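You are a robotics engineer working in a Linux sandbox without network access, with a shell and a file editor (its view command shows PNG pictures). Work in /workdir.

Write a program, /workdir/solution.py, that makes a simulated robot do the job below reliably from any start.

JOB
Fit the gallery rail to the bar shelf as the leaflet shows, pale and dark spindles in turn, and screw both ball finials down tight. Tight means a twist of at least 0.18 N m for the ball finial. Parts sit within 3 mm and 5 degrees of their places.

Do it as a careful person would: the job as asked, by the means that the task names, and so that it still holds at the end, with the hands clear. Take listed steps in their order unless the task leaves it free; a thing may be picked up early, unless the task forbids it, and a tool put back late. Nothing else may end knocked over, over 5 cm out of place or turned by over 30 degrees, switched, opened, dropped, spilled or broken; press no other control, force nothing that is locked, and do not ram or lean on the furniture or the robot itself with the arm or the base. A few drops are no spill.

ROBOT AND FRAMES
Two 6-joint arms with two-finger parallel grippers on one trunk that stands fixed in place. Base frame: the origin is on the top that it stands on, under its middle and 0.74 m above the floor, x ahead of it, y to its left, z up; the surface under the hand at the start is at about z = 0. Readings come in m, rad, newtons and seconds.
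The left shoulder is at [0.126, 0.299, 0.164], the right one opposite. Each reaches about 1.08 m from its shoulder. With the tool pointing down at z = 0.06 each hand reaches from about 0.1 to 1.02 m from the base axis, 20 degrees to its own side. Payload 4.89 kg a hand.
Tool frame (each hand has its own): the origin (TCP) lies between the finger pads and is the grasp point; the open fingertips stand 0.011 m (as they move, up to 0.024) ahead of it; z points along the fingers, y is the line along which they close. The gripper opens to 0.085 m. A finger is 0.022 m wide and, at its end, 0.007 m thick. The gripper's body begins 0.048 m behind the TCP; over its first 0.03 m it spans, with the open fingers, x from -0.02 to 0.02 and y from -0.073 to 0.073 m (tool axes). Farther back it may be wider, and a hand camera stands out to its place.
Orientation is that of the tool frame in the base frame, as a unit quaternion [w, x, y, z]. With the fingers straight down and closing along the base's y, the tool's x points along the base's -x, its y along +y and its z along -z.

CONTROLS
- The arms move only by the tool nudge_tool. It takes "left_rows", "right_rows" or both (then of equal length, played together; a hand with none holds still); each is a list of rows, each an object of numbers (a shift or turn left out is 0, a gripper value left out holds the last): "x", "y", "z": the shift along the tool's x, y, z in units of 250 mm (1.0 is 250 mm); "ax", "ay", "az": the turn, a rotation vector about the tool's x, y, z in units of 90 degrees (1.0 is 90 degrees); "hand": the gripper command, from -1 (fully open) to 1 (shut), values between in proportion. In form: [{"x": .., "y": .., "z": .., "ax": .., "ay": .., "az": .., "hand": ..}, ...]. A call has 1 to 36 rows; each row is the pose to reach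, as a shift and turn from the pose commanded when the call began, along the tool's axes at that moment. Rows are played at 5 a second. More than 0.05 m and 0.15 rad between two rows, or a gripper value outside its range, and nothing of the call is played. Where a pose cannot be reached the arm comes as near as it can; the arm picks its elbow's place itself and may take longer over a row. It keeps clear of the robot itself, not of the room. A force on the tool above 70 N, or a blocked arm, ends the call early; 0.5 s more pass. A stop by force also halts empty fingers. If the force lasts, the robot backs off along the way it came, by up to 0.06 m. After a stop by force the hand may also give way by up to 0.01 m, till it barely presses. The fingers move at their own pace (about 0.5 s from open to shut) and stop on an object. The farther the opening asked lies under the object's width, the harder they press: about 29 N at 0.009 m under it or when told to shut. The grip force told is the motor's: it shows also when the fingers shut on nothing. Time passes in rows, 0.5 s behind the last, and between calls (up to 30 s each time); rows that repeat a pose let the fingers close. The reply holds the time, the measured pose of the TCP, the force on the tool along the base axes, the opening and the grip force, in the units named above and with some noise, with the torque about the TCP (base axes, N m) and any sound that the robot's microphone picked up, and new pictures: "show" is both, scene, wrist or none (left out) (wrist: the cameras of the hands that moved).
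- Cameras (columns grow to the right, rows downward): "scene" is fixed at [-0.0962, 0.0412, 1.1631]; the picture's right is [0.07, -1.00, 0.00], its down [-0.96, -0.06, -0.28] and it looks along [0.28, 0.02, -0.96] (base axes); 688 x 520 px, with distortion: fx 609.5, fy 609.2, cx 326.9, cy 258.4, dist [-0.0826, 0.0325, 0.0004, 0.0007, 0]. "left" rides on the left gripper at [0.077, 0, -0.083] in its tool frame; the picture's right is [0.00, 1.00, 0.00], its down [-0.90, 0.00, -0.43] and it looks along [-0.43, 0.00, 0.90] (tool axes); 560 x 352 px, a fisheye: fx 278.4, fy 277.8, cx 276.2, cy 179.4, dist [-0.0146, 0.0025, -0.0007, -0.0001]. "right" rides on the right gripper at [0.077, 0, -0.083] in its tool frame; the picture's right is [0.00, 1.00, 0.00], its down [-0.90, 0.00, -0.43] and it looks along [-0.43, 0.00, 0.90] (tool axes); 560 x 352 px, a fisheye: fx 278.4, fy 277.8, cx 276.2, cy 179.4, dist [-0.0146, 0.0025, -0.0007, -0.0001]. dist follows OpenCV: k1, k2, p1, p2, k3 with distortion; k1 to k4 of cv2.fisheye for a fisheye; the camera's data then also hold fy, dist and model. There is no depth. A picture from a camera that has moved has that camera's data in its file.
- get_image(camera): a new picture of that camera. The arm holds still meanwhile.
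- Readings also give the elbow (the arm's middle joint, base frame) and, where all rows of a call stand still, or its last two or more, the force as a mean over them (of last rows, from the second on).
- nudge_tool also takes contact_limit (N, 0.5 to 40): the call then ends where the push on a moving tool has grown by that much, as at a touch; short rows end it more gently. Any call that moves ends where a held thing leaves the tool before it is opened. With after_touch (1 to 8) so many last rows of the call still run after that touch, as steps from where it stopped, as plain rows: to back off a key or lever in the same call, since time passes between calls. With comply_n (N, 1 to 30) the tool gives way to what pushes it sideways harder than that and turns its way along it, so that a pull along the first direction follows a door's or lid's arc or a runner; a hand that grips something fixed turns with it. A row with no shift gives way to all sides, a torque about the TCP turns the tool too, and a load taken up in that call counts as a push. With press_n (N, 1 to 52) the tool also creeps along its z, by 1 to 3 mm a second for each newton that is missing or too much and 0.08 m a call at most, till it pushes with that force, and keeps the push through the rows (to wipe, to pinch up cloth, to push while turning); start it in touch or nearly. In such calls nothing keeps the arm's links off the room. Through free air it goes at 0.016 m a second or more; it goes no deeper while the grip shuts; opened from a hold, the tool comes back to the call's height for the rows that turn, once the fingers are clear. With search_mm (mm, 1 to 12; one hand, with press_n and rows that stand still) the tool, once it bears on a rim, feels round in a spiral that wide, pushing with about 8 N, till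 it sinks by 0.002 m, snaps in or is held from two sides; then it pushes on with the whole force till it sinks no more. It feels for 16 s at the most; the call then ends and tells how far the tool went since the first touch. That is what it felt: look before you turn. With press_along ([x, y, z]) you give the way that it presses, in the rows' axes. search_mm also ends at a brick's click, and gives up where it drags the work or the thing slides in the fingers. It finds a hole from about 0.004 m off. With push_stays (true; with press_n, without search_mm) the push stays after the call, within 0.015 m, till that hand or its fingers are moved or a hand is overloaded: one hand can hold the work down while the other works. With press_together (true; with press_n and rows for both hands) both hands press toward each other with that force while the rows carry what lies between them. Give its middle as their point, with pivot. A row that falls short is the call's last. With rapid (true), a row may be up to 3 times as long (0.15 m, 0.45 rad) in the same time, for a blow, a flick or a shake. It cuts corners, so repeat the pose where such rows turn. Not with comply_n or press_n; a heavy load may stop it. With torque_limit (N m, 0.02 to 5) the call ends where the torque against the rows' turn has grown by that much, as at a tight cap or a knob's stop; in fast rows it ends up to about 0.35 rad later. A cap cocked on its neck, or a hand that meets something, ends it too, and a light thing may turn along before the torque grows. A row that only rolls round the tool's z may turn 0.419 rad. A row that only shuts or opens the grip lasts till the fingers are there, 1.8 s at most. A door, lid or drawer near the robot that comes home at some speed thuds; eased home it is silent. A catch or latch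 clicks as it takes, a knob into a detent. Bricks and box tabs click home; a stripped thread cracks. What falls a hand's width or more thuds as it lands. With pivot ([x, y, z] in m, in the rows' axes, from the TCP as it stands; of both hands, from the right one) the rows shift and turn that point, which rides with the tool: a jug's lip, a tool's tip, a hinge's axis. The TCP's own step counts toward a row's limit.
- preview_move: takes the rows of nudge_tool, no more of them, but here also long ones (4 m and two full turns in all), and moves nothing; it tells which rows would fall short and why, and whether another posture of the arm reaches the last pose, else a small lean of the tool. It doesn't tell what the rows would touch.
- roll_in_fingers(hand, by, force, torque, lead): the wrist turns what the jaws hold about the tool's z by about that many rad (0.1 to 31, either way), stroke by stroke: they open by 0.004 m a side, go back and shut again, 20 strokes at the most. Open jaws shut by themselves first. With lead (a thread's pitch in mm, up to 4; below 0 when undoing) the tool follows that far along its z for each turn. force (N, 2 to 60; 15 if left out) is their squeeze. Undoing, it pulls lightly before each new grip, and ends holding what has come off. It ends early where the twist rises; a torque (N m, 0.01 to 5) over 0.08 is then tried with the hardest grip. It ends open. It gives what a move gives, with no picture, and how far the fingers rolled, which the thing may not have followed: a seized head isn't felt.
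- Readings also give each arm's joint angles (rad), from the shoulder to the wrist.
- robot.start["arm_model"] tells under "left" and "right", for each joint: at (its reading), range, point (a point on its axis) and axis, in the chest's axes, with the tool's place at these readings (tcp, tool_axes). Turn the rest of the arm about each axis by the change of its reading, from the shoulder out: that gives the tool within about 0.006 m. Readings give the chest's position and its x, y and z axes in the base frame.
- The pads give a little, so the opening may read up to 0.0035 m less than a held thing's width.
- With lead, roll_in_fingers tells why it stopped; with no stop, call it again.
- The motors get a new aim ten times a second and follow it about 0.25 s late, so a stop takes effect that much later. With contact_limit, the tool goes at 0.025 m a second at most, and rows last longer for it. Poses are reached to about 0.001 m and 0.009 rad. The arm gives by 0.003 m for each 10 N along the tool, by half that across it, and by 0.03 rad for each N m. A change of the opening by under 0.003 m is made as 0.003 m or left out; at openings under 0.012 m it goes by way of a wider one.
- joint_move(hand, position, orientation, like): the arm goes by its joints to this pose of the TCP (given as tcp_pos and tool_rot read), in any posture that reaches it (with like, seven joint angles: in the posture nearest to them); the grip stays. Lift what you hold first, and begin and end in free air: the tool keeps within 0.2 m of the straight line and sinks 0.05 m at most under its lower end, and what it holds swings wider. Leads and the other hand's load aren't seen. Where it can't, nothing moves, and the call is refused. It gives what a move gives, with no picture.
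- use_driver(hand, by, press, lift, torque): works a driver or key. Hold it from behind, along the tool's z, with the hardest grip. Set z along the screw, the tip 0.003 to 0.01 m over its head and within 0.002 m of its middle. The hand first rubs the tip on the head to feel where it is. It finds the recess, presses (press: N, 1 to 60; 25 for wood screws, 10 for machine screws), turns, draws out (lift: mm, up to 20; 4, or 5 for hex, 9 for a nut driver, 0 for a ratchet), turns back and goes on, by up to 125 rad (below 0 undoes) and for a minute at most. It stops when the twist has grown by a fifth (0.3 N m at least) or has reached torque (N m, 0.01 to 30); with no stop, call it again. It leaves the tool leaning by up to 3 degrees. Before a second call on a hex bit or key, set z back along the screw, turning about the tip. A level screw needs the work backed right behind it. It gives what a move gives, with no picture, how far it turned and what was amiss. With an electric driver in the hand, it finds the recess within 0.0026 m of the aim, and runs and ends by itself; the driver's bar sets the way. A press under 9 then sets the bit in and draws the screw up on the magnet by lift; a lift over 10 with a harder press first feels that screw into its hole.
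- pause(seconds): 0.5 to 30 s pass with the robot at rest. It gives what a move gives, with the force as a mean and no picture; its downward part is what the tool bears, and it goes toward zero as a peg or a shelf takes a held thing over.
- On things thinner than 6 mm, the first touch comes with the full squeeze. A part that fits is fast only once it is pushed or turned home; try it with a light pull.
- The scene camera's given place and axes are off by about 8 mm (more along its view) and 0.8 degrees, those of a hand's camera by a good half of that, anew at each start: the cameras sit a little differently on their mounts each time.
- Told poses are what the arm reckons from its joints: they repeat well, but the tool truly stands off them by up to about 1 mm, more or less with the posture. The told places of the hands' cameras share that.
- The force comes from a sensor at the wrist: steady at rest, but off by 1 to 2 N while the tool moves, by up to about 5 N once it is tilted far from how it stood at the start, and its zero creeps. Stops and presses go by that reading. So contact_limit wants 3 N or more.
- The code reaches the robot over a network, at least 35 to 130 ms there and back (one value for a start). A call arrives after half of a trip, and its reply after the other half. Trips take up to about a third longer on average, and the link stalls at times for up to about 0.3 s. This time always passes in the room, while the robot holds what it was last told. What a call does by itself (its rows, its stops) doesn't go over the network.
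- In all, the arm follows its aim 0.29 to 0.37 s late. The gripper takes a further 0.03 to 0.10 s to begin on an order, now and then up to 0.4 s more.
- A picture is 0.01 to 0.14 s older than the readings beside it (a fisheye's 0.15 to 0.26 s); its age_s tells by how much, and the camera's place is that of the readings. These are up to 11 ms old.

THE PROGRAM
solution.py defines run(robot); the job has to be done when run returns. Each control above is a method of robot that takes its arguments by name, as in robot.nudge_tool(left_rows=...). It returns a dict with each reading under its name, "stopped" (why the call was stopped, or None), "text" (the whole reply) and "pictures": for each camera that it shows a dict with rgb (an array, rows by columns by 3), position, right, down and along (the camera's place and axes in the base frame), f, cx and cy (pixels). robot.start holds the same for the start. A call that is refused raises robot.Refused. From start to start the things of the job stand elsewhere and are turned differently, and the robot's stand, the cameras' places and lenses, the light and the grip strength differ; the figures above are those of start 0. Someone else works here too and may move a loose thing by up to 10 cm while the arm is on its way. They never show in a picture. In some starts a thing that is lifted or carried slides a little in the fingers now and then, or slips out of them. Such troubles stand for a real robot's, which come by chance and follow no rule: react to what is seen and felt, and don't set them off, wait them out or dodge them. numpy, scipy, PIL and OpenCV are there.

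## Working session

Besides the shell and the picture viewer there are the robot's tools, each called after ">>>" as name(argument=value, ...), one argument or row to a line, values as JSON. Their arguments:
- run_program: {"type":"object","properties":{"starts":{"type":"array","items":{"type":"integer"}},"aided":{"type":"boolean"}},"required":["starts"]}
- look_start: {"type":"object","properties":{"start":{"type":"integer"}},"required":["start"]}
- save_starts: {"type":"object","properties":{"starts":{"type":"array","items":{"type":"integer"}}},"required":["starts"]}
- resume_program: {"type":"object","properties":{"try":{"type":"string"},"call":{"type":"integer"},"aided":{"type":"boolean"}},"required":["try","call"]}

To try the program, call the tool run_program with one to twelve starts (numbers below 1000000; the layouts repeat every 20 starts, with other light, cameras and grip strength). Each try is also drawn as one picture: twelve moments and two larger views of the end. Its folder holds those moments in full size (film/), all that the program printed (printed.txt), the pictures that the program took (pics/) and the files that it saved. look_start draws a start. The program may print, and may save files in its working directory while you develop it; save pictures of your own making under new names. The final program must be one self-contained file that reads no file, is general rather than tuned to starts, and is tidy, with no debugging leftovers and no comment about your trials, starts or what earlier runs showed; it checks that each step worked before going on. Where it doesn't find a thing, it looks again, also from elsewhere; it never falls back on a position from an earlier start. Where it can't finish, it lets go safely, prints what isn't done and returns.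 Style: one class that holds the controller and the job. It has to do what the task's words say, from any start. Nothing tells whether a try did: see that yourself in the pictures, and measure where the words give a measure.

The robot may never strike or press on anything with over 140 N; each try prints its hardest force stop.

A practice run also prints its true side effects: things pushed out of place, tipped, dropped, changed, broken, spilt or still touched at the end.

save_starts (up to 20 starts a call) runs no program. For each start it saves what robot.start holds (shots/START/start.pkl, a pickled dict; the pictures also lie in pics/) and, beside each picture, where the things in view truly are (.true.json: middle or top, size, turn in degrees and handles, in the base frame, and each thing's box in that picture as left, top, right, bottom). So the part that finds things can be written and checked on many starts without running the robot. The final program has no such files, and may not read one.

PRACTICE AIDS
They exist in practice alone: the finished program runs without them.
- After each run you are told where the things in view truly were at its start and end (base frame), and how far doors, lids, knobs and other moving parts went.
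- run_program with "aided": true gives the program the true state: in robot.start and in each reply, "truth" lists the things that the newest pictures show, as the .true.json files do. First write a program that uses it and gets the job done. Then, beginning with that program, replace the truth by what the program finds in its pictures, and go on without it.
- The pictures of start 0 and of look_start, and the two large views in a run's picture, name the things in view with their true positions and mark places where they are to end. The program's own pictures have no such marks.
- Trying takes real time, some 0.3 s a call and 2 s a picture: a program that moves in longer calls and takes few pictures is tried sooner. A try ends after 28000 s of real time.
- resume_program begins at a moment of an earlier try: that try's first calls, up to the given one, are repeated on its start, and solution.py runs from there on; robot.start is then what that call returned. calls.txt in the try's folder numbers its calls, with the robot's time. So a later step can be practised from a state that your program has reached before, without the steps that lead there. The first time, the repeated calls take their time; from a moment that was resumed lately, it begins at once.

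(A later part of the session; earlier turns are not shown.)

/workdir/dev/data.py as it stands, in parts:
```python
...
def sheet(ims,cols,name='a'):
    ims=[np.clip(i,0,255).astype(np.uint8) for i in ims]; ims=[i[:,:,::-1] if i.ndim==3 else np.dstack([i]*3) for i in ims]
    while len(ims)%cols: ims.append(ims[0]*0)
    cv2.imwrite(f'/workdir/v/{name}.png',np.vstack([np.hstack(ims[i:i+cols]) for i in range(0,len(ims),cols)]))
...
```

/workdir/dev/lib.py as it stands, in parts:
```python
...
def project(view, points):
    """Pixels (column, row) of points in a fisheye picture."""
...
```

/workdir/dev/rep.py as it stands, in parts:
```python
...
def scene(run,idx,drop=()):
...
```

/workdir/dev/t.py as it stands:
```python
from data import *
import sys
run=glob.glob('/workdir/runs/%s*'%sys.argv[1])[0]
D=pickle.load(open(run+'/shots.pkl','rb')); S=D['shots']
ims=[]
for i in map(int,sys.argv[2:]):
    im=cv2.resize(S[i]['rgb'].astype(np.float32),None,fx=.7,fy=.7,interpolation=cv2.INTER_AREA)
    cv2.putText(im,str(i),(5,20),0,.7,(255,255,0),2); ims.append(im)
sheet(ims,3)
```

```bash
cd /workdir; cat src/60_fit.py
```

```text
    # ------------------------------------------------------------ fitting the parts

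    def held(self, hand):
        return carried(self.load[hand], *self.pose(hand))

    def bring_over(self, hand, seat):
        """Carries the held part to above its seat, and measures the shelf from there."""
        for _ in range(5):
            way = self.way_to(hand, self.load[hand], [self.seated(seat)], seat)
            if way is None:
                break
            arrived = self.go_to(hand, way)
            self.keep_hold(hand)
            if arrived:
                view = self.shoot(hand)
                if self.fit_shelf([view], self.shelf, [self.held(hand)]):
                    return view
                self.measure_shelf(hand, seat.along)
        raise Setback(f'the {seat.kind.name} could not be brought to its seat')

    def off_seat(self, hand, seat):
        """How far the held part's foot is from where it is to end."""
        part, goal = self.held(hand), self.seated(seat)
        return part.middle - goal.middle - lowest(seat.kind, goal.axes) * (part.axes[:, 2] - Z)

    def line_up(self, hand, seat, above, aside=np.zeros(3)):
        """Holds the part square and so far above its seat, as exactly as the arm's whole millimetres allow."""
        for _ in range(3):
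            part, goal = self.held(hand), self.seated(seat)
            swing, slack = np.cross(part.axes[:, 2], Z), 1.2 * DEG
            if seat.kind is RAIL:
                along = goal.axes[:, 0] * np.sign(part.axes[:, 0] @ goal.axes[:, 0])
                swing, slack = swing + np.cross(part.axes[:, 0], along) * Z, 0.3 * DEG
            swing = np.round(swing / (0.5 * DEG)) * 0.5 * DEG * (np.abs(swing).max() > slack)
            to_foot = part.middle - lowest(seat.kind, goal.axes) * part.axes[:, 2] - self.pose(hand)[0]
            shift = np.round(above * Z + aside - self.off_seat(hand, seat) + to_foot - turn(swing) @ to_foot, 3)
            if not swing.any() and not shift[:2].any() and abs(shift[2]) < 0.002:
                break
            place, axes = self.aim[hand]
            poses = self.straight(hand, place + shift, turn(swing) @ axes, 0.01)
            self.play(hand, poses + poses[-1:])
            self.keep_hold(hand)
        self.note('  lined up', (self.off_seat(hand, seat) - aside) * 1000, round(tilt_of(self.held(hand).axes) / DEG, 1))

    def sink(self, hand, seat, left, step, limit, **options):
        """Lowers the held part till so much is left to its seat, or till it meets something. Tells what is left."""
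        self.descend(hand, self.pose(hand)[0][2] - self.off_seat(hand, seat)[2] + left, step, limit, **options)
        self.keep_hold(hand)
        self.note('  sank', self.off_seat(hand, seat) * 1000, self.force(hand))
        return self.off_seat(hand, seat)[2]

    def feel_in(self, hand, seat, force, radius):
        """Feels round for the opening with the held part pressed down. Tells what is left to its seat."""
        down = self.aim[hand][1].T @ -Z
        self.play(hand, [self.aim[hand]] * 5, press_n=force, search_mm=radius, press_along=list(map(float, down)))
        self.keep_hold(hand)
        self.note('  felt', self.off_seat(hand, seat) * 1000, self.force(hand), self.said())
        return self.off_seat(hand, seat)[2]

    def seat_spindle(self, hand, seat):
        """Touches the shelf beside the hole, then tries the likeliest points one by one till the tenon goes in.

        A spindle swings between the pads more readily than it rocks across them, so the search is longest that way.
        """
        self.line_up(hand, seat, 0.032, 0.012 * self.shelf.axes[:, 1])
        left = self.sink(hand, seat, 0.003, 0.002, 3)
        if left < 0.0045:
            raise Setback('the spindle did not touch the shelf')
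        self.load[hand].middle += (TENON - left) * self.pose(hand)[1][2]
        if left > TENON + 0.011:
            raise Setback('the spindle has slid to the tips of the fingers')
        self.line_up(hand, seat, TENON + 0.003)
        origin, axes = self.aim[hand]
        off, span = self.off_seat(hand, seat), (-0.008, 0.0081)
        holes, hops = (level_grid(span, span, 0, step).reshape(-1, 3) for step in (0.0004, 0.001))
        across, along = holes @ axes[:, 1], holes @ np.cross(axes[:, 1], Z)
        belief = (1 + (across / 0.0012) ** 2) ** -1.5 / (1 + (along / 0.0012) ** 2)
        catches = 0.85 * soft(0.0008 - np.linalg.norm((hops + off)[:, None, :2] - holes[:, :2], axis=-1), 0.0004)
        level = TENON
        for _ in range(30):
            best = np.argmax(catches @ belief)
            belief *= 1 - catches[best]
            over, down = origin + hops[best], origin + hops[best] - np.round(off[2] - level + 0.003, 3) * Z
            places = [np.append(self.aim[hand][0][:2], origin[2]), over, over, (over + down) / 2, down, down]
            self.play(hand, [(place, axes) for place in places])
            self.aim[hand] = (down, axes)
            self.note('  hop', (hops[best] + off)[:2] * 1000, self.off_seat(hand, seat) * 1000, self.force(hand))
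            # A tenon that has dipped a little is on the hole's rim.
            if 0.0007 < level - self.off_seat(hand, seat)[2] < 0.002:
                self.shift(hand, [-0.001 * Z] * 3)
                self.note('   rim', self.off_seat(hand, seat) * 1000, self.force(hand))
            self.keep_hold(hand)
            if level - self.off_seat(hand, seat)[2] >= 0.002:
                self.aim[hand] = self.pose(hand)
                if level - self.sink(hand, seat, level - TENON - 0.002, 0.001, 5) > 0.005:
                    return
            level = self.off_seat(hand, seat)[2]
        raise Setback('the spindle did not find its hole')

    def seat_post(self, hand, seat):
        """The post may catch on the stud's tip, and again where the thread ends."""
        self.line_up(hand, seat, 0.107)
        left = self.sink(hand, seat, 0.062, 0.003, 4)
        for radius in (4, 2, 7, 2):
            if left > 0.066:
                self.feel_in(hand, seat, 10, radius if left > 0.079 else 2)
                left = self.sink(hand, seat, 0.062, 0.002, 6)
        for _ in range(3):
            if 0.003 < left < 0.066:
                left = self.sink(hand, seat, -0.001, 0.004, 10, comply_n=2)
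        if left > 0.03:
            raise Setback('the post did not go over its stud')

    def seat_finial(self, hand, seat):
        """Sets the finial on the stud's tip, where it sinks till its thread meets the stud's."""
        self.line_up(hand, seat, 0.028)
        left = self.sink(hand, seat, 0.002, 0.002, 3)
        for radius in (3, 6):
            if left > 0.008:
                before, left = left, self.feel_in(hand, seat, 8, radius)
                if before - left > 0.003:
                    return
        if not 0.003 < left < 0.0095:
            raise Setback('the finial did not go onto its stud')

    def measure_held_rail(self, hand, view):
        """Measures how the rail sits in the fingers by the holes that the camera sees."""
        rail, rim = self.held(hand), np.tile(ring(1, 16), (9, 1))
        holes = np.repeat(np.arange(-4, 5) * PITCH, 16)[:, None] * X + RAIL.half[2] * Z

        def moved(p):
            return part_at(RAIL, rail.middle + rail.axes @ p[:3], rail.axes @ turn(np.append(0, p[3:5])))

        def outline(p, view, wider=0.0):
            part, radius = moved(p), HOLE_RADIUS + p[5] + wider
            return view, part.middle + (holes + radius * rim) @ part.axes.T, rim @ part.axes.T, 1.0

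        def contrast(p):
            (inner, _), (outer, seen) = (patches(view, outline(p, view, wider)[1]) for wider in (-0.001, 0.0015))
            return np.sum(seen * np.clip((outer - inner)[:, 0] / (outer[:, 0] + 10), -0.2, 0.3))

        guesses = [np.array([along, 0, up, pitch * DEG, 0, 0]) for along, up, pitch in
                   product(np.arange(-0.012, 0.0121, 0.0015), (-0.005, -0.0025, 0, 0.002), np.arange(-9, 9.1, 1.5))]
        spread = np.array([0.01, 0.001, 0.003, 0.1, 0.02, 0.0004])
        p, share = fit_outline([view], outline, spread, (5, 3, 2, 2), darker_inside, max(guesses, key=contrast))
        self.note('  rail in hand', p * [1000, 1000, 1000, 1 / DEG, 1 / DEG, 1000], round(share, 2))
        if share < 0.35:
            raise Setback('the rail could not be measured in the fingers')
        self.load[hand] = hold_of(moved(p), view.place, view.tool)

    def seat_rail(self, hand, seat, view):
        """The rail goes over the studs first, and then over the seven tenons at once."""
        self.measure_held_rail(hand, view)
        for _ in range(4):
            self.line_up(hand, seat, 0.04)
            left = self.sink(hand, seat, -0.001, 0.002, 5)
            for _ in range(3):
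                if left > 0.003:
                    left = self.feel_in(hand, seat, 10, 2)
                    self.measure_held_rail(hand, self.shoot(hand))
                    left = self.off_seat(hand, seat)[2]
            if left < 0.003:
                return
            self.rise(hand, 0.04 - left)
            view = self.shoot(hand)
            self.fit_shelf([view], self.shelf, [self.held(hand)])
            self.measure_held_rail(hand, view)
        raise Setback('the rail did not go over the spindles')

    def tighten(self, seat):
        """Takes the ball from straight above and turns it down its thread till it is tight."""
        ball = self.seated(seat)
        ball.middle += max(seat.proud, 0) * Z
        options = list(product(spins_of(ball), [pinched(ball, 0.0, FINIAL.grips[0])]))
        ways = {hand: self.way_in(hand, options, FINIAL.width + 0.016, seat) for hand in SIDE}
        hand = min(SIDE, key=lambda hand: ways[hand].cost + 0.3 * (hand != self.hand) if ways[hand] else np.inf)
        way = ways[hand]
        if not way or not self.go_to(hand, way, way.opening):
            raise Setback('no hand got to the finial')
        if not self.fit_shelf([self.shoot(hand)], self.shelf):
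            self.measure_shelf(hand, seat.along)
            raise Setback('the shelf has been moved')
        self.shift(hand, [np.round(self.seated(seat).middle - self.pose(hand)[0], 3) * [1, 1, 0]] * 2)
        if self.descend(hand, way.place[2], 0.005, 5) > 0.003:
            raise Setback('the fingers did not get round the finial')
        stops, twist = 0, TIGHT
        for _ in range(10):
            stopped = 'torque asked for' in self.roll(hand, 2 if twist == TIGHT and not stops else 0.5, twist)
            beyond = way.place[2] - seat.proud - self.pose(hand)[0][2]
            # Fingers that roll on after a stop, or beyond the thread's end, slip on the ball: their grip is weak.
            if not stopped and (stops or beyond > 0.0035):
                twist = JUST_TIGHT
            stops = stops + 1 if stopped else 0
            if stops == 2 or beyond > 0.0065:
                break
        self.rise(hand, 0.05)
        self.check_seats(hand, seat)
        if stops < 2 or not seat.filled or seat.proud > 0.0025:
            raise Setback('the finial did not come down tight')
        seat.done = True
        print(f'A ball finial is down and tight at {twist} N m.')

    def roll(self, hand, turns, twist):
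        """Turns the finial on by so many turns at the most. Returns why it stopped."""
        stopped = self.call('roll_in_fingers', hand=hand, by=2 * np.pi * turns, lead=1.0, torque=twist)['stopped']
        self.aim[hand] = self.pose(hand)
        self.note('  rolled', self.pose(hand)[0] * 1000, self.said())
        return stopped or ''

    # ------------------------------------------------------------ the job

    def size_up(self, part, seat=None):
        """Measures a loose part from close by. Returns it as it lies, and its next move or None."""
        move = self.next_move(SIDE, part, seat)
        hand = move.hand if move else 'left' if part.middle[1] < 0.05 else 'right'
        part = self.inspect(hand, part)
        move = self.next_move([hand], part, seat)
        return part, move if is_good(move) else self.next_move(SIDE, part, seat)

    def move_on(self, seat):
        """Makes one move with a part toward its seat."""
        def rank(part):
            distance = np.linalg.norm(part.middle - self.seated(seat).middle)
            return part is not self.set_aside, -round(part.axes[2, 2], 1), distance

        part, move = self.size_up(min(self.find(seat.kind), key=rank), seat)
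        if not is_good(move):
            # Room is made in two ways, by turns: what stands in the way is put aside, or the part is swept clear.
            other = seat.tries % 2 and self.in_the_way(part, seat)
            if other:
                part, move = self.size_up(other)
            elif self.sweep_clear(part, move.take.cost + 0.5 if move else np.inf):
                return
        if move is None:
            raise Setback(f'no way was found to take the {part.kind.name}')
        hand = move.hand
        self.note('move', hand, self.describe_move(move))
        self.pick(hand, part, move.take)
        if move.seat is None:
            if not self.set_down(hand, [move.goal]):
                raise Setback(f'the {part.kind.name} could not be set down')
            self.set_aside = self.loose[-1]
            return
        view = self.bring_over(hand, seat)
        if seat.kind is RAIL:
            self.seat_rail(hand, seat, view)
        else:
            {POST: self.seat_post, FINIAL: self.seat_finial}.get(seat.kind, self.seat_spindle)(hand, seat)
        self.let_go(hand, 0.05)
        seat.filled = True
        self.check_seats(hand, seat)
        if not seat.filled:
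            self.look_near(hand, self.seated(seat).middle)

    def get_clear(self, hand):
        """Raises the hand as far as the arm has room, and sets down what it still holds."""
        if self.load[hand] and not self.holds(hand):
            self.let_go(hand, 0.0)
        place, axes = self.pose(hand)
        rises = np.linspace(np.clip(0.22 - place[2], 0, 0.12), 0, 7)
        postures, reached = self.postures(hand, place + rises[:, None] * Z, np.array([axes] * 7))
        self.rise(hand, rises[np.argmax(np.minimum(self.clearance(hand, postures, moving=True), 0) + reached)])
        if self.holds(hand):
            self.put_aside(hand)
        self.load[hand] = None

    def recover(self, seat):
        """After a setback: gets the hand clear and empty, and looks where a part that slipped has got to."""
        hand, count = self.hand, len(self.loose)
        part = self.load[hand] and self.held(hand)
        self.get_clear(hand)
        if part and len(self.loose) == count:
            self.check_seats(hand, seat)
            if not seat.filled:
                self.look_near(hand, part.middle)

    @staticmethod
    def persist(step, *arguments):
        """Takes a step, up to three times if it meets with setbacks."""
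        for _ in range(2):
            with suppress(*TROUBLES):
                return step(*arguments)
        return step(*arguments)

    def get_ready(self):
        """Calibrates both cameras, and finds the shelf, the leaflet and the parts."""
        self.persist(self.raise_arms)
        self.persist(self.get_to_know_shelf, 'left')
        self.persist(self.find_leaflet, 'left')
        self.persist(self.survey, *STRETCHES[0])
        self.persist(self.get_to_know_shelf, 'right')
        views = self.persist(self.survey, *STRETCHES[1])
        spindles = [part for part in self.loose if part.kind in (PALE, DARK)]
        if spindles and (self.missing(PALE) or self.missing(DARK) or any(tilt_of(part.axes) for part in spindles)):
            self.persist(self.look_near, 'right', np.mean([part.middle for part in spindles], 0), views)
        self.unseen, self.stretch = [], 2
        # The right end comes first: a finial on the left one is in the way of the left arm's shoulder.
        for seat in self.seats:
            seat.along *= np.sign(self.shelf.axes[1, 0])

    def work(self):
        """Takes the first step that is not done, again and again, till all are done or one has had its tries."""
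        trouble = None
        while seat := next((seat for seat in self.seats if not seat.done), None):
            seat.tries += 1
            if seat.tries > 20:
                raise Setback(trouble or f'the {seat.kind.name} did not stay in its seat')
            self.note('STEP', seat.kind.name, round(seat.along, 3), seat.tries)
            try:
                if trouble:
                    self.recover(seat)
                trouble = None
                if not seat.filled:
                    self.move_on(seat)
                elif not seat.done:
                    self.tighten(seat)
            except TROUBLES as setback:
                trouble = str(setback)
                print(f'Setback with the {seat.kind.name}: {trouble}.')
                self.note('SETBACK', trouble)

    def withdraw(self):
        """Leaves both hands empty and out of the way. What cannot be put aside is let down where it is."""
        try:
            self.get_clear(self.hand)
            self.park(self.hand)
        except TROUBLES as setback:
            print(f'The hand stays over the bench: {setback}.')
            if self.holds(self.hand):
                self.descend(self.hand, 0.02, 0.005, 4)
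                self.let_go(self.hand, 0.12)

    def do_job(self):
        try:
            self.get_ready()
            self.work()
        except TROUBLES as setback:
            left = ', '.join(seat.kind.name for seat in self.seats if not seat.done)
            print(f'Stopped: {setback}. Not done: {left}.')
        self.withdraw()
```

```bash
cd /workdir; awk -F'[][ ]' '$2>=425 && $2<=480' runs/042_start704/log.txt | cut -c1-190 | head -50; echo; awk -F'[][ ]' '$2>=330 && $2<=400' runs/042_start604/log.txt | cut -c1-190 | head -50
```

```text
[429 1144 #120]   found dark spindle [306.4 381.4  27.7] t99 m0.55 err[  0.4 -25.6  18.7] tilt 92
[435 1161 #123]   rejected dark spindle [305.  404.2  16.3] t100 m0.43 err[-1.  -2.8  7.3] tilt 92
[441 1169 #126]   found hand rail [325.1 377.2  12.7] t90 m0.80 err[ 0.1 -0.8  0.7] tilt 90
[441 1169 #126] SETBACK the dark spindle was not where it had been
[441 1169 #126] STEP dark spindle -0.084 2
[455 1196 #132]   found end post [ 290.2 -289.6   31.5] t0 m0.85 err[0.2 0.4 1.5] tilt 0
[455 1196 #132]   found end post [ 256.3 -190.1   40.6] t0 m0.92 err[ 0.3 -0.1  1.6] tilt 0
[455 1196 #132]   found ball finial [ 175.9 -211.3   21.8] t82 m0.89 err[-0.1 -0.3 -0.2] tilt 81
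[455 1196 #132]   found ball finial [ 127.9 -238.5   12. ] t100 m0.89 err[-1.1 -1.5 -1. ] tilt 81
[464 1220 #136]   found hand rail [325.1 377.   14.1] t90 m0.82 err[ 0.1 -1.   2.1] tilt 90
[476 1244 #142]   found dark spindle [306.8 376.3  28.9] t102 m0.53 err[  0.8 -30.7  19.9] tilt 92

[333 898 #91]   set down [0.5 0.  1.1] [ 1.3 -1.2 -1.5]
[336 903 #91] STEP hand rail -0.0 2
[343 920 #94]   found hand rail [515.6 251.    7.2] t0 m0.91 err[-0.4 -0.   0.2] tilt 0
[343 920 #94] move right lean -0 open 42 cost 0.0/0.2 to seat [113.3  95.1 100.8] t0
[345 922 #95]   still 0.77
[347 927 #95]   gripped 0.0239 [1.1 0.5 0.1] [-0.4 -0.1 -0.1]
[350 934 #96] shelf 0.99 [ 0.5 -0.1  0. ] -0.13
[350 934 #96]   rail in hand [ 0.5  0.1 -0.  -0.4  0.1  0.3] 0.89
[351 936 #96]   lined up [-0.5  0.3 40. ] 0.4
[352 940 #96]   sank [-0.6 -0.1 13.8] [ 0.3 -0.1  1.4]
[353 945 #96]   felt [-1.1 -0.2  7.7] [0.5 0.7 1.6] ['the right tool went since the first touch: [-0.0007, 0.0002, -0.0061]', 'head pan, tilt: [0.199, 1.098]']
[354 945 #97]   rail in hand [-0.7 -0.1  3.3 -3.5 -0.3  0.3] 1.0
[355 962 #97]   felt [-1.  -0.3 10.1] [-2.6 -5.2  6.2] ['the right tool went since the first touch: [0.0001, 0.0002, -0.0006]', 'head pan, tilt: [0.199, 1.098]']
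[356 962 #98]   rail in hand [ 0.2 -0.3  0.5  0.1  0.4  0.3] 1.0
[357 979 #98]   felt [-0.9 -0.1 10.1] [4.2 6.3 4.7] ['the right tool went since the first touch: [0.0, -0.0001, -0.0005]', 'head pan, tilt: [0.199, 1.098]']
[358 979 #99]   rail in hand [-0.1 -0.2  0.7  0.2  2.7  0.3] 1.0
[360 981 #100] shelf 0.97 [-7.7  1.4  0. ] -2.91
[360 981 #100]   rail in hand [-0.2 -0.8 -0.7 -2.6 -2.6  0.4] 1.0
[363 985 #100]   lined up [-0.  -0.3 40.4] 0.1
[364 988 #100]   sank [ 0.3 -0.1 23.1] [  1.4   1.1 -11.2]
[365 1005 #100]   felt [-1.2 -0.4 24.9] [ 1.2 -1.1 -7.3] ['the right tool went since the first touch: [-0.0015, -0.0002, 0.0012]', 'head pan, tilt: [0.199, 1.098]']
[366 1005 #101]   rail in hand [-0.6 -0.3 -4.  -6.1 -0.5  0.3] 0.94
[367 1022 #101]   felt [-2.   0.7 23.6] [ 2.5 -2.3 -6.4] ['the right tool went since the first touch: [-0.0007, 0.0009, 0.0026]', 'head pan, tilt: [0.199, 1.098]']
[368 1022 #102]   rail in hand [-1.1 -0.1 -0.8 -0.4  0.4  0.4] 0.97
[369 1039 #102]   felt [-3.2  1.5 25.3] [ 1.8 -3.6 -6.1] ['the right tool went since the first touch: [-0.0008, 0.0017, 0.0027]', 'head pan, tilt: [0.199, 1.098]']
[370 1039 #103]   rail in hand [-0.8 -0.4 -0.7 -0.2 -0.2  0.4] 0.96
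[372 1040 #104] shelf 0.99 [-0.7  0.2  0. ] -4.65
[372 1040 #104]   rail in hand [ 0.  -0.6 -0.2  0.   0.1  0.3] 0.85
[375 1044 #104]   lined up [ 0.5 -0.1 40.7] 0.2
[376 1045 #104]   sank [ 0.5  0.3 36.1] [  2.3  -1.  -14.2]
[377 1049 #104]   felt [ 2.  -0.5 28.1] [  1.6   2.  -11.3] ['the right tool went since the first touch: [0.0009, -0.0003, -0.0079]', 'head pan, tilt: [0.199, 1.098]']
[378 1049 #105]   rail in hand [ 0.6 -0.3 -2.2 -6.8  1.3  0.3] 0.88
[379 1066 #105]   felt [ 0.9  0.9 29.4] [ 4.6 -1.3 -7.1] ['the right tool went since the first touch: [-0.0015, 0.0002, 0.0038]', 'head pan, tilt: [0.199, 1.098]']
[380 1066 #106]   rail in hand [ 0.  -0.5 -0.3 -0.4  0.4  0.3] 0.87
[381 1081 #106]   felt [ 1.1 -5.5 39.7] [ 4.1  3.8 -5.5] ['the right tool went since the first touch: [0.0004, -0.0064, 0.0108]', 'head pan, tilt: [0.199, 1.098]']
[382 1081 #107]   rail in hand [ 0.2 -0.2 -0.9 -2.3  0.9  0.4] 0.79
[384 1082 #108] shelf 0.75 [ 0.1 -2.5  0. ] -1.42
[384 1082 #108]   rail in hand [ 0.3 -0.2 -0.2 -0.9  0.2  0.3] 0.7
[387 1086 #108]   lined up [ 0.3  0.1 39.6] 0.1
[388 1089 #108]   sank [-0.1 -0.5 20.3] [1.5 0.1 0.4]
[389 1093 #108]   felt [-0.1 -1.4 13.4] [0.5 0.4 0.2] ['the right tool went since the first touch: [0.0, -0.0008, -0.0067]', 'head pan, tilt: [0.199, 1.098]']
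[390 1093 #109]   rail in hand [ 0.3 -0.4  0.1 -4.9 -1.5  0.3] 0.94
[391 1100 #109]   felt [-1.4  0.4  0.1] [ 1.1  0.5 -0.1] ['the right tool went since the first touch: [-0.0017, 0.001, -0.0133]', 'head pan, tilt: [0.199, 1.098]']
[392 1100 #110]   rail in hand [-0.  -0.1  0.4  4.6 -1.   0.3] 0.97
[396 1108 #111] shelf 0.73 [0.3 0.2 0. ] 0.04
[396 1108 #111]   seat hand rail -0.0 0.69 0
[396 1108 #111] STEP ball finial 0.168 1
```

```bash
cd /workdir/dev; python t.py 042_start604 96 97 99 100 101 103 104 105 107 108 110 111; sed -n '350,392p' ../runs/042_start604/allcalls.txt | grep -v get_image | sed 's/nudge_tool right//; s/\[.head.*//; s/.press_along.: \[[^]]*\]//' | cut -c1-200
```

```text
351 935.7  3 {} [113.9  94.9 160. ] [ 0.   0.7 -1.1] [-9.  3.  0.] 0.0239 [ 69.    7.3 110.5 117.7  89.9 -13.9] None 
352 939.5  21 {'contact_limit': 5} [113.8  94.4 133.8] [ 0.3 -0.1  1.4] [11.  7. -4.] 0.0239 [ 68.9   9.  113.  122.   89.8 -13.9] stopped in row 16 (right hand): the force on the tool changed by as m
353 944.8  5 {'press_n': 10, 'search_mm': 2, } [113.3  94.5 127.7] [0.5 0.7 1.6] [-2. 10. -3.] 0.0239 [ 69.1   9.7 113.1 122.5  90.1 -13.6] stopped in row 5 (right hand): it sank and bears again, or i
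355 962.3  5 {'press_n': 10, 'search_mm': 2, } [113.5  94.9 127.1] [-2.6 -5.2  6.2] [-4.  7. 22.] 0.0239 [ 69.1   9.8 113.1 122.6  90.2 -13. ] None ['the right tool went since the first touch: [0.0001
357 979.4  5 {'press_n': 10, 'search_mm': 2, } [113.5  94.8 126.6] [4.2 6.3 4.7] [-5.  2. 52.] 0.0252 [ 69.2   9.8 113.3 123.   90.3  -9.8] None ['the right tool went since the first touch: [0.0, -0.0
359 980.9  3 {} [112.4  92.5 148.4] [  1.1   0.3 -14.5] [10. 37. 19.] 0.0245 [ 68.7   7.8 111.8 119.2  89.3 -10.6] None 
361 982.5  3 {} [105.9  98.7 161.4] [  0.8   1.5 -14.1] [11. 59. 29.] 0.0252 [ 70.9  10.4 105.3 109.9  91.8  -8.5] None 
362 983.6  2 {} [106.8  99.  156.9] [ -0.4   1.2 -10. ] [ 6. 43. -9.] 0.0245 [ 71.   10.8 105.5 110.5  92.3  -7.4] None 
363 984.7  2 {} [106.6  98.5 157.1] [-2.4 -0.9 -9.3] [  1.  27. -20.] 0.0245 [ 70.8  10.8 105.4 110.2  91.8  -8.6] None 
364 987.8  21 {'contact_limit': 5} [106.7  98.6 139.9] [  1.4   1.1 -11.2] [-8. 26.  1.] 0.0239 [ 71.   11.9 107.  113.   92.2  -8.2] stopped in row 13 (right hand): the force on the tool changed by a
365 1004.7  5 {'press_n': 10, 'search_mm': 2, } [105.3  98.5 141.6] [ 1.2 -1.1 -7.3] [-9.  4. 19.] 0.0239 [ 71.2  11.9 106.6 112.3  92.3  -6.6] None ['the right tool went since the first touch: [-0.00
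367 1021.8  5 {'press_n': 10, 'search_mm': 2, } [104.6  99.6 144.3] [ 2.5 -2.3 -6.4] [-8. 19. 21.] 0.0239 [ 71.4  12.  105.9 111.4  92.5  -4.9] None ['the right tool went since the first touch: [-0.00
369 1038.9  5 {'press_n': 10, 'search_mm': 2, } [103.7 101.2 146.9] [ 1.8 -3.6 -6.1] [-14.  21.  17.] 0.0239 [ 71.5  12.1 105.4 110.7  92.3  -4.8] None ['the right tool went since the first touch: [-0
371 1040.2  2 {} [103.7 101.2 160.3] [  1.6   0.6 -13.1] [ 5. 25. 25.] 0.0245 [ 71.3  11.1 104.5 109.1  91.9  -6.3] None 
373 1041.6  2 {} [106.7 103.3 161.9] [  2.4  -0.3 -15.3] [12. 19. 52.] 0.0248 [ 71.4  14.5  98.9 100.7  92.7  -3.3] None 
374 1042.7  2 {} [106.7 103.4 163. ] [  2.4  -1.9 -13.4] [ 3. 20. 54.] 0.0248 [ 71.2  14.5  98.6 100.3  92.2  -3.4] None 
375 1043.8  2 {} [107.7 103.3 163.4] [  2.1   0.1 -14.2] [ 0. 27. 39.] 0.0248 [ 71.   14.5  98.7 100.3  92.1  -3.3] None 
376 1045.4  21 {'contact_limit': 5} [107.7 103.6 158.8] [  2.3  -1.  -14.2] [15. 21. 33.] 0.0239 [ 71.   14.7  99.1 101.1  92.1  -3.2] stopped in row 5 (right hand): the force on the tool changed by a
377 1048.6  5 {'press_n': 10, 'search_mm': 2, } [108.8 103.4 150.7] [  1.6   2.  -11.3] [ 3. 11.  1.] 0.0245 [ 71.4  15.7  99.1 101.2  93.2   0.7] stopped in row 5 (right hand): it sank and bears agai
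379 1065.9  5 {'press_n': 10, 'search_mm': 2, } [107.4 103.7 154.1] [ 4.6 -1.3 -7.1] [-14.  15.  51.] 0.0245 [ 71.7  15.6  98.6 100.6  93.5   1.1] None ['the right tool went since the first touch: [-0
381 1081.4  5 {'press_n': 10, 'search_mm': 2, } [107.8  97.1 165.2] [ 4.1  3.8 -5.5] [-11.  19.  18.] 0.0248 [71.2 14.1 98.8 99.4 93.   2.2] None ['the right tool went since the first touch: [0.0004, 
383 1082.5  1 {} [108.   96.7 168.1] [ 4.3  0.6 -2.2] [ 4.  7. 43.] 0.0248 [71.3 14.  98.5 98.8 93.3  3. ] None 
385 1084.0  3 {} [107.3 103.1 163.8] [ 1.5  0.  -1.4] [ 2. 21. -7.] 0.0245 [70.7 19.9 90.7 87.7 91.3  0.9] None 
386 1085.2  2 {} [108.7 104.4 165.5] [ 0.9  0.8 -1.4] [-9. 17. -4.] 0.0245 [70.8 19.9 90.5 87.7 91.7  0.7] None 
387 1086.3  2 {} [109.1 104.3 164.7] [ 1.6  0.1 -1.3] [  1.  25. -10.] 0.0245 [70.9 20.2 90.1 87.2 92.1  0.5] None 
388 1089.0  21 {'contact_limit': 5} [108.9 103.6 145.4] [1.5 0.1 0.4] [ 4. 16.  9.] 0.0245 [70.8 21.1 92.  89.9 91.8 -0.1] stopped in row 11 (right hand): the force on the tool changed by as much as w
389 1093.1  5 {'press_n': 10, 'search_mm': 2, } [109.  102.9 138.5] [0.5 0.4 0.2] [-5.  9.  1.] 0.0239 [70.7 21.5 92.4 90.4 91.8 -0.8] stopped in row 5 (right hand): it sank and bears again, or is hel
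391 1100.0  5 {'press_n': 10, 'search_mm': 2, } [107.4 103.7 125.5] [ 1.1  0.5 -0.1] [-13.  18.  -3.] 0.0239 [71.  22.2 93.6 92.7 92.  -2.1] stopped in row 5 (right hand): it sank and bears again, or 
```

View /workdir/v/a.png

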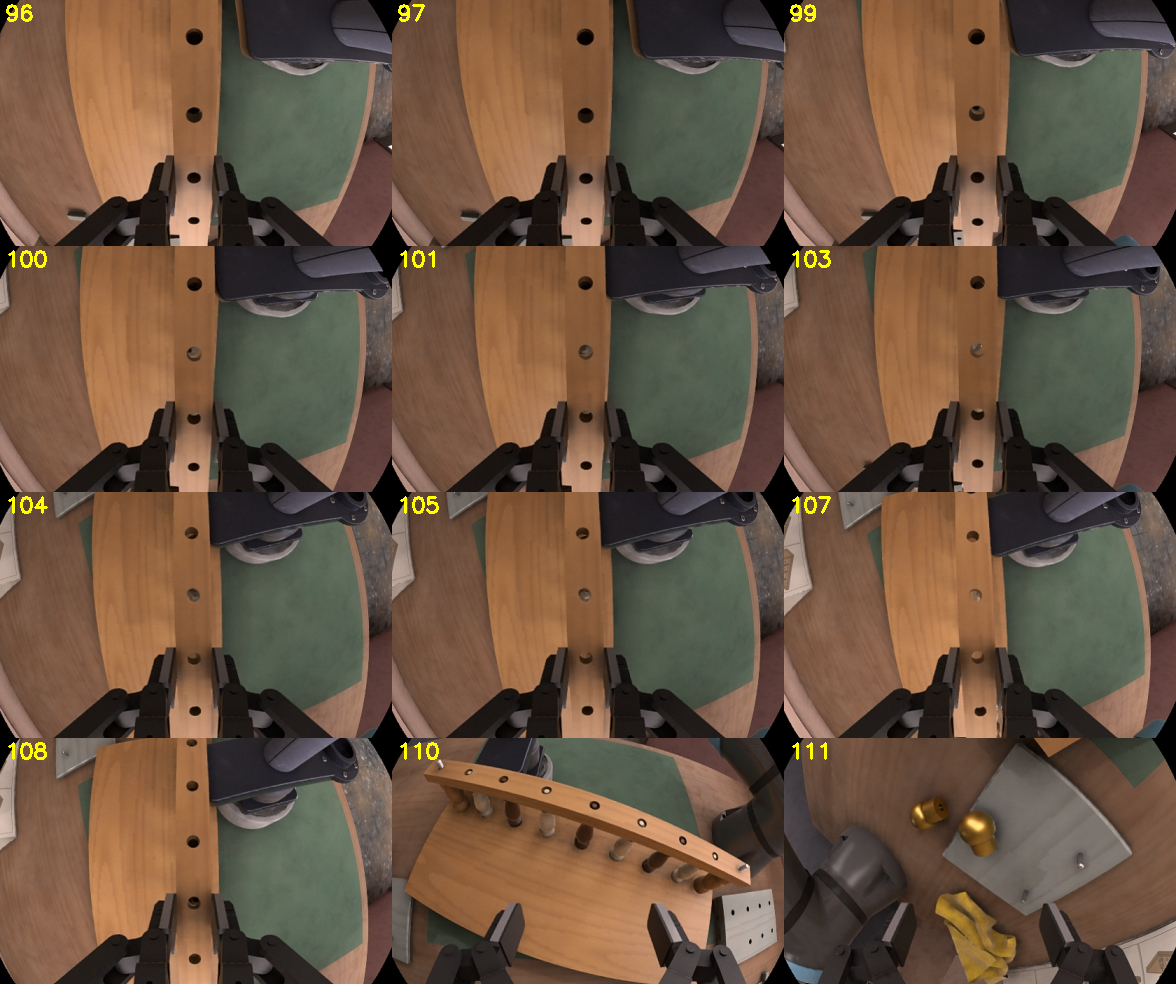

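```bash
cd /workdir; cat > dev/t20.py <<'E'
import glob,re,collections
C=collections.Counter()
for f in sorted(glob.glob('/workdir/runs/0[234]*/log.txt')):
    L=open(f).read().split('\n'); on=False; seq=[]
    for l in L:
        if 'STEP' in l:
            if seq:
                n=sum(s[0]=='f' for s in seq); C[n]+=1
                if n>=1: print(f.split('/')[3],' '.join(seq)[:170])
            on='hand rail' in l; seq=[]
        elif on:
            v=lambda: [float(x) for x in re.findall(r'-?\d+\.\d*',l.split(']',1)[1])]
            if ' sank' in l and 'felt' not in l: seq.append('s%.0f'%v()[2])
            elif ' felt' in l: seq.append('f%.0f'%v()[2])
            elif 'rail in hand' in l: seq.append('p%.1f'%v()[3])
print(C)
E
python dev/t20.py | tail -60
```

```text
Traceback (most recent call last):
  File "/workdir/dev/t20.py", line 13, in <module>
    if ' sank' in l and 'felt' not in l: seq.append('s%.0f'%v()[2])
                                                            ~~~^^^
IndexError: list index out of range
```

```bash
cd /workdir; sed -i "s#glob.glob('/workdir/runs/0\[234\]\*/log.txt')#glob.glob('/workdir/runs/02[3-9]*/log.txt')+glob.glob('/workdir/runs/0[34]*/log.txt')#" dev/t20.py; python dev/t20.py | tail -70
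```

```text
023_start3 p0.1 s24 f-0 p0.1
023_start4 p-0.5 s14 f7 p1.9 f-0 p-1.2
023_start5 p0.4 s10 f0 p-0.5
023_start6 p0.7 s8 f1 p-1.4
023_start7 p-0.7 s14 f-0 p-0.4
024_start0 p0.4 s13 f7 p-1.3 f0 p1.7
024_start11 p0.1 s13 f0 p-0.6
024_start12 p-0.6 s24 f14 p-1.1 f7 p0.1 f-0 p-0.6
024_start16 p-0.1 s20 f0 p3.6
024_start17 p-0.1 s27 f-2 p-7.5
024_start18 p0.1 s24 f7 p1.1 f0 p-0.5
024_start2 p0.3 s20 f1 p-0.2
024_start8 p-0.1 s13 f6 p0.5 f-1 p0.2
024_start9 p0.1 s24 f0 p0.4
025_start11 p-0.2 s8 f0 p1.5
025_start17 p0.3 s27 f17 p-2.5 f12 p-1.1 f0 p2.1
025_start2 p-0.2 s25 f0 p0.2
025_start21 p-0.4 s19 f7 p3.0 f-0 p-0.5
025_start23 p-0.2 s25 f13 p3.8 f8 p-1.6 f0 p-2.5
025_start26 p0.2 s13 f0 p-1.5
025_start30 p0.4 s7 f-0 p1.2
025_start53 p0.0 s7 f-0 p-3.0
026_start0 p0.2 s26 f8 p0.7 f6 p0.9 f8 p-0.7 p-0.1 s26 f20 p-1.3 f13 p-2.2 f13 p-0.2 p-1.3 s26 f14 p1.0 f1 p-0.8
026_start12 p0.1 s7 f-0 p-2.3
026_start14 p-0.3 s7 f-0 p1.3
026_start15 p0.2 s7 f-1 p1.7
026_start16 p0.1 s8 f-1 p-3.0
026_start17 p0.2 s27 f10 p3.8 f-1 p-2.6
026_start18 p-0.1 s24 f-0 p-0.4
026_start2 p0.1 s14 f-0 p-1.0
026_start8 p0.1 s14 f-1 p3.0
026_start9 p-0.0 s7 f-1 p-3.4
034_start503 p-0.2 s7 f-0 p2.5
034_start504 p-0.1 s14 f0 p-0.5
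034_start505 p-0.0 s13 f-0 p0.3
034_start506 p-0.0 s24 f6 p4.8 f-0 p-1.1
034_start510 p-0.1 s14 f-0 p-0.4
034_start513 p-0.3 s15 f0 p0.6
034_start522 p-0.4 s14 f0 p0.8
034_start536 p0.5 s25 f14 p-0.4 f0 p0.2
037_start511 p0.3 s8 f0 p1.9
037_start602 p-0.3 s25 f0 p-3.0
038_start505 p-0.1 s14 f-0 p-0.5
038_start536 p0.5 s14 f0 p-1.2
038_start600 p-0.5 s10 f-0 p-0.2
038_start601 p0.3 s25 f7 p-2.6 f-0 p2.5
038_start604 p-0.1 s7 f-0 p2.7
038_start609 p-0.1 s8 f0 p-2.2
038_start612 p-0.2 s24 f14 p-0.5 f-0 p-3.3
038_start614 p0.0 s14 f-0 p0.9
038_start617 p-0.3 s26 f-2 p0.7
039_start617 p0.0 s7 f0 p-2.0
042_start604 p-0.4 s14 f8 p-3.5 f10 p0.1 f10 p0.2 p-2.6 s23 f25 p-6.1 f24 p-0.4 f25 p-0.2 p0.0 s36 f28 p-6.8 f29 p-0.4 f40 p-2.3 p-0.9 s20 f13 p-4.9 f0 p4.6
Counter({1: 38, 0: 13, 2: 10, 3: 3, 8: 1, 11: 1})
```

```bash
cd /workdir/dev; cat data.py; cat > t21.py <<'E'
from rep import *
import sys
f,V=scene('042_start704',[120,121,122],drop=())
ims=[]
for v in V:
    c=project(v,np.array([.306,.407,.01])).astype(int)
    x0,y0=np.clip(c[0]-110,0,340),np.clip(c[1]-80,0,192)
    ims.append(cv2.resize(v.rgb[y0:y0+160,x0:x0+220],None,fx=1.8,fy=1.8)*1.5)
for v in V:
    c=project(v,np.array([.306,.407,.01])).astype(int)
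    x0,y0=np.clip(c[0]-110,0,340),np.clip(c[1]-80,0,192)
    s=np.dstack([v.shares['dark'],v.shares['wood'],v.shares['grey']+v.shares['black']*.5])*255
    ims.append(cv2.resize(s[y0:y0+160,x0:x0+220].astype(np.float32),None,fx=1.8,fy=1.8))
    print(v.eye)
sheet([np.clip(i,0,255) for i in ims],3)
E
python t21.py; grep -c "" ../runs/042_start704/log.txt; grep "dark spindle \[30" ../runs/042_start704/log.txt | cut -c1-120 | head -24
```

```text
import glob,pickle,re,numpy as np,cv2
from lib import *
np.set_printoptions(precision=4, suppress=True, linewidth=220)
RUNS=sorted(glob.glob('/workdir/runs/008_*')+glob.glob('/workdir/runs/009_*')+glob.glob('/workdir/runs/010_*'),key=lambda r:int(r.split('start')[-1])%20)
class R0:
    def __init__(s,st): s.start=st
def load(run):
    if isinstance(run,int): run=RUNS[run]
    D=pickle.load(open(run+'/shots.pkl','rb')); f=GalleryRailFitter(R0(D['start']))
    T={}
    for p in D['shots']:
        for t in p.get('truth') or []: T[(t['name'],tuple(t['centre']))]=t
    return f,D['shots'],list(T.values())
def views(f,S,tag=None,hand=None):
    return [f.view_of(p['hand'],p,p['opening']) for p in S if (tag is None or p['tag'] in tag.split()) and (hand is None or p['hand']==hand)]
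def sheet(ims,cols,name='a'):
    ims=[np.clip(i,0,255).astype(np.uint8) for i in ims]; ims=[i[:,:,::-1] if i.ndim==3 else np.dstack([i]*3) for i in ims]
    while len(ims)%cols: ims.append(ims[0]*0)
    cv2.imwrite(f'/workdir/v/{name}.png',np.vstack([np.hstack(ims[i:i+cols]) for i in range(0,len(ims),cols)]))
def cal(n):
    f,S,T=load(n); f.sh={}
    for hand in SIDE:
        f.sh[hand]=f.spot_shelf(views(f,S,'over',hand)[0]); f.calibrate(hand,views(f,S,'over cal',hand),f.sh[hand])
    f.shelf=f.sh['left']
    return f,S,T
def crop(v,c,r=.035,n=140):
    px=project(v,c); h=v.focus[0]*r/np.linalg.norm(c-v.eye)
    g=np.stack(np.meshgrid(np.linspace(-h,h,n),np.linspace(-h,h,n)),-1)+px
    return sample(v.rgb,g,cv2.INTER_CUBIC)
[0.3056 0.2848 0.143 ]
[0.3309 0.4254 0.1694]
[0.3895 0.3338 0.1434]
426
[429 1144 #120]   found dark spindle [306.4 381.4  27.7] t99 m0.55 err[  0.4 -25.6  18.7] tilt 92
[435 1161 #123]   rejected dark spindle [305.  404.2  16.3] t100 m0.43 err[-1.  -2.8  7.3] tilt 92
[476 1244 #142]   found dark spindle [306.8 376.3  28.9] t102 m0.53 err[  0.8 -30.7  19.9] tilt 92
[482 1261 #145]   rejected dark spindle [305.6 400.9  16.8] t101 m0.45 err[-0.4 -6.1  7.8] tilt 92
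[523 1344 #164]   found dark spindle [306.9 377.4  29.5] t101 m0.56 err[  0.9 -29.6  20.5] tilt 92
[529 1361 #167]   rejected dark spindle [305.3 402.4  16.5] t101 m0.44 err[-0.7 -4.6  7.5] tilt 92
[570 1444 #186]   found dark spindle [306.9 376.7  29. ] t101 m0.55 err[  0.9 -30.3  20. ] tilt 92
[576 1460 #189]   rejected dark spindle [305.5 401.7  16.5] t101 m0.44 err[-0.5 -5.3  7.5] tilt 92
[617 1543 #208]   found dark spindle [306.4 382.2  27.4] t99 m0.56 err[  0.4 -24.8  18.4] tilt 92
[623 1560 #211]   rejected dark spindle [305.  405.   16.9] t98 m0.45 err[-1.  -2.   7.9] tilt 92
[664 1644 #230]   found dark spindle [306.2 382.1  27.4] t100 m0.57 err[  0.2 -24.9  18.4] tilt 92
[670 1661 #233]   rejected dark spindle [305.3 404.   16.2] t100 m0.45 err[-0.7 -3.   7.2] tilt 92
[711 1745 #252]   found dark spindle [306.2 383.1  26.4] t100 m0.58 err[  0.2 -23.9  17.4] tilt 92
[717 1762 #255]   rejected dark spindle [306.4 394.4  13.9] t104 m0.46 err[  0.4 -12.6   4.9] tilt 92
[730 1781 #261]   rejected dark spindle [301.3 415.4  17.1] t92 m0.43 err[-4.7  8.4  8.1] tilt 92
[758 1847 #274]   found dark spindle [305.6 384.7  26.3] t101 m0.55 err[ -0.4 -22.3  17.3] tilt 92
[764 1864 #277]   rejected dark spindle [305.1 404.3  16. ] t102 m0.44 err[-0.9 -2.7  7. ] tilt 92
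[805 1948 #296]   found dark spindle [305.3 387.8  25.4] t99 m0.55 err[ -0.7 -19.2  16.4] tilt 92
[811 1965 #299]   rejected dark spindle [305.  407.7  15.7] t104 m0.44 err[-1.   0.7  6.7] tilt 92
[852 2050 #318]   found dark spindle [305.8 383.3  25.8] t100 m0.56 err[ -0.2 -23.7  16.8] tilt 92
[858 2065 #321]   rejected dark spindle [306.1 394.5  13.4] t104 m0.47 err[  0.1 -12.5   4.4] tilt 92
[871 2084 #327]   rejected dark spindle [301.7 414.2  17.4] t95 m0.42 err[-4.3  7.2  8.4] tilt 92
[899 2150 #340]   found dark spindle [305.1 388.2  25.2] t99 m0.56 err[ -0.9 -18.8  16.2] tilt 92
[905 2166 #343]   rejected dark spindle [305.  408.5  15.1] t102 m0.46 err[-1.   1.5  6.1] tilt 92
```

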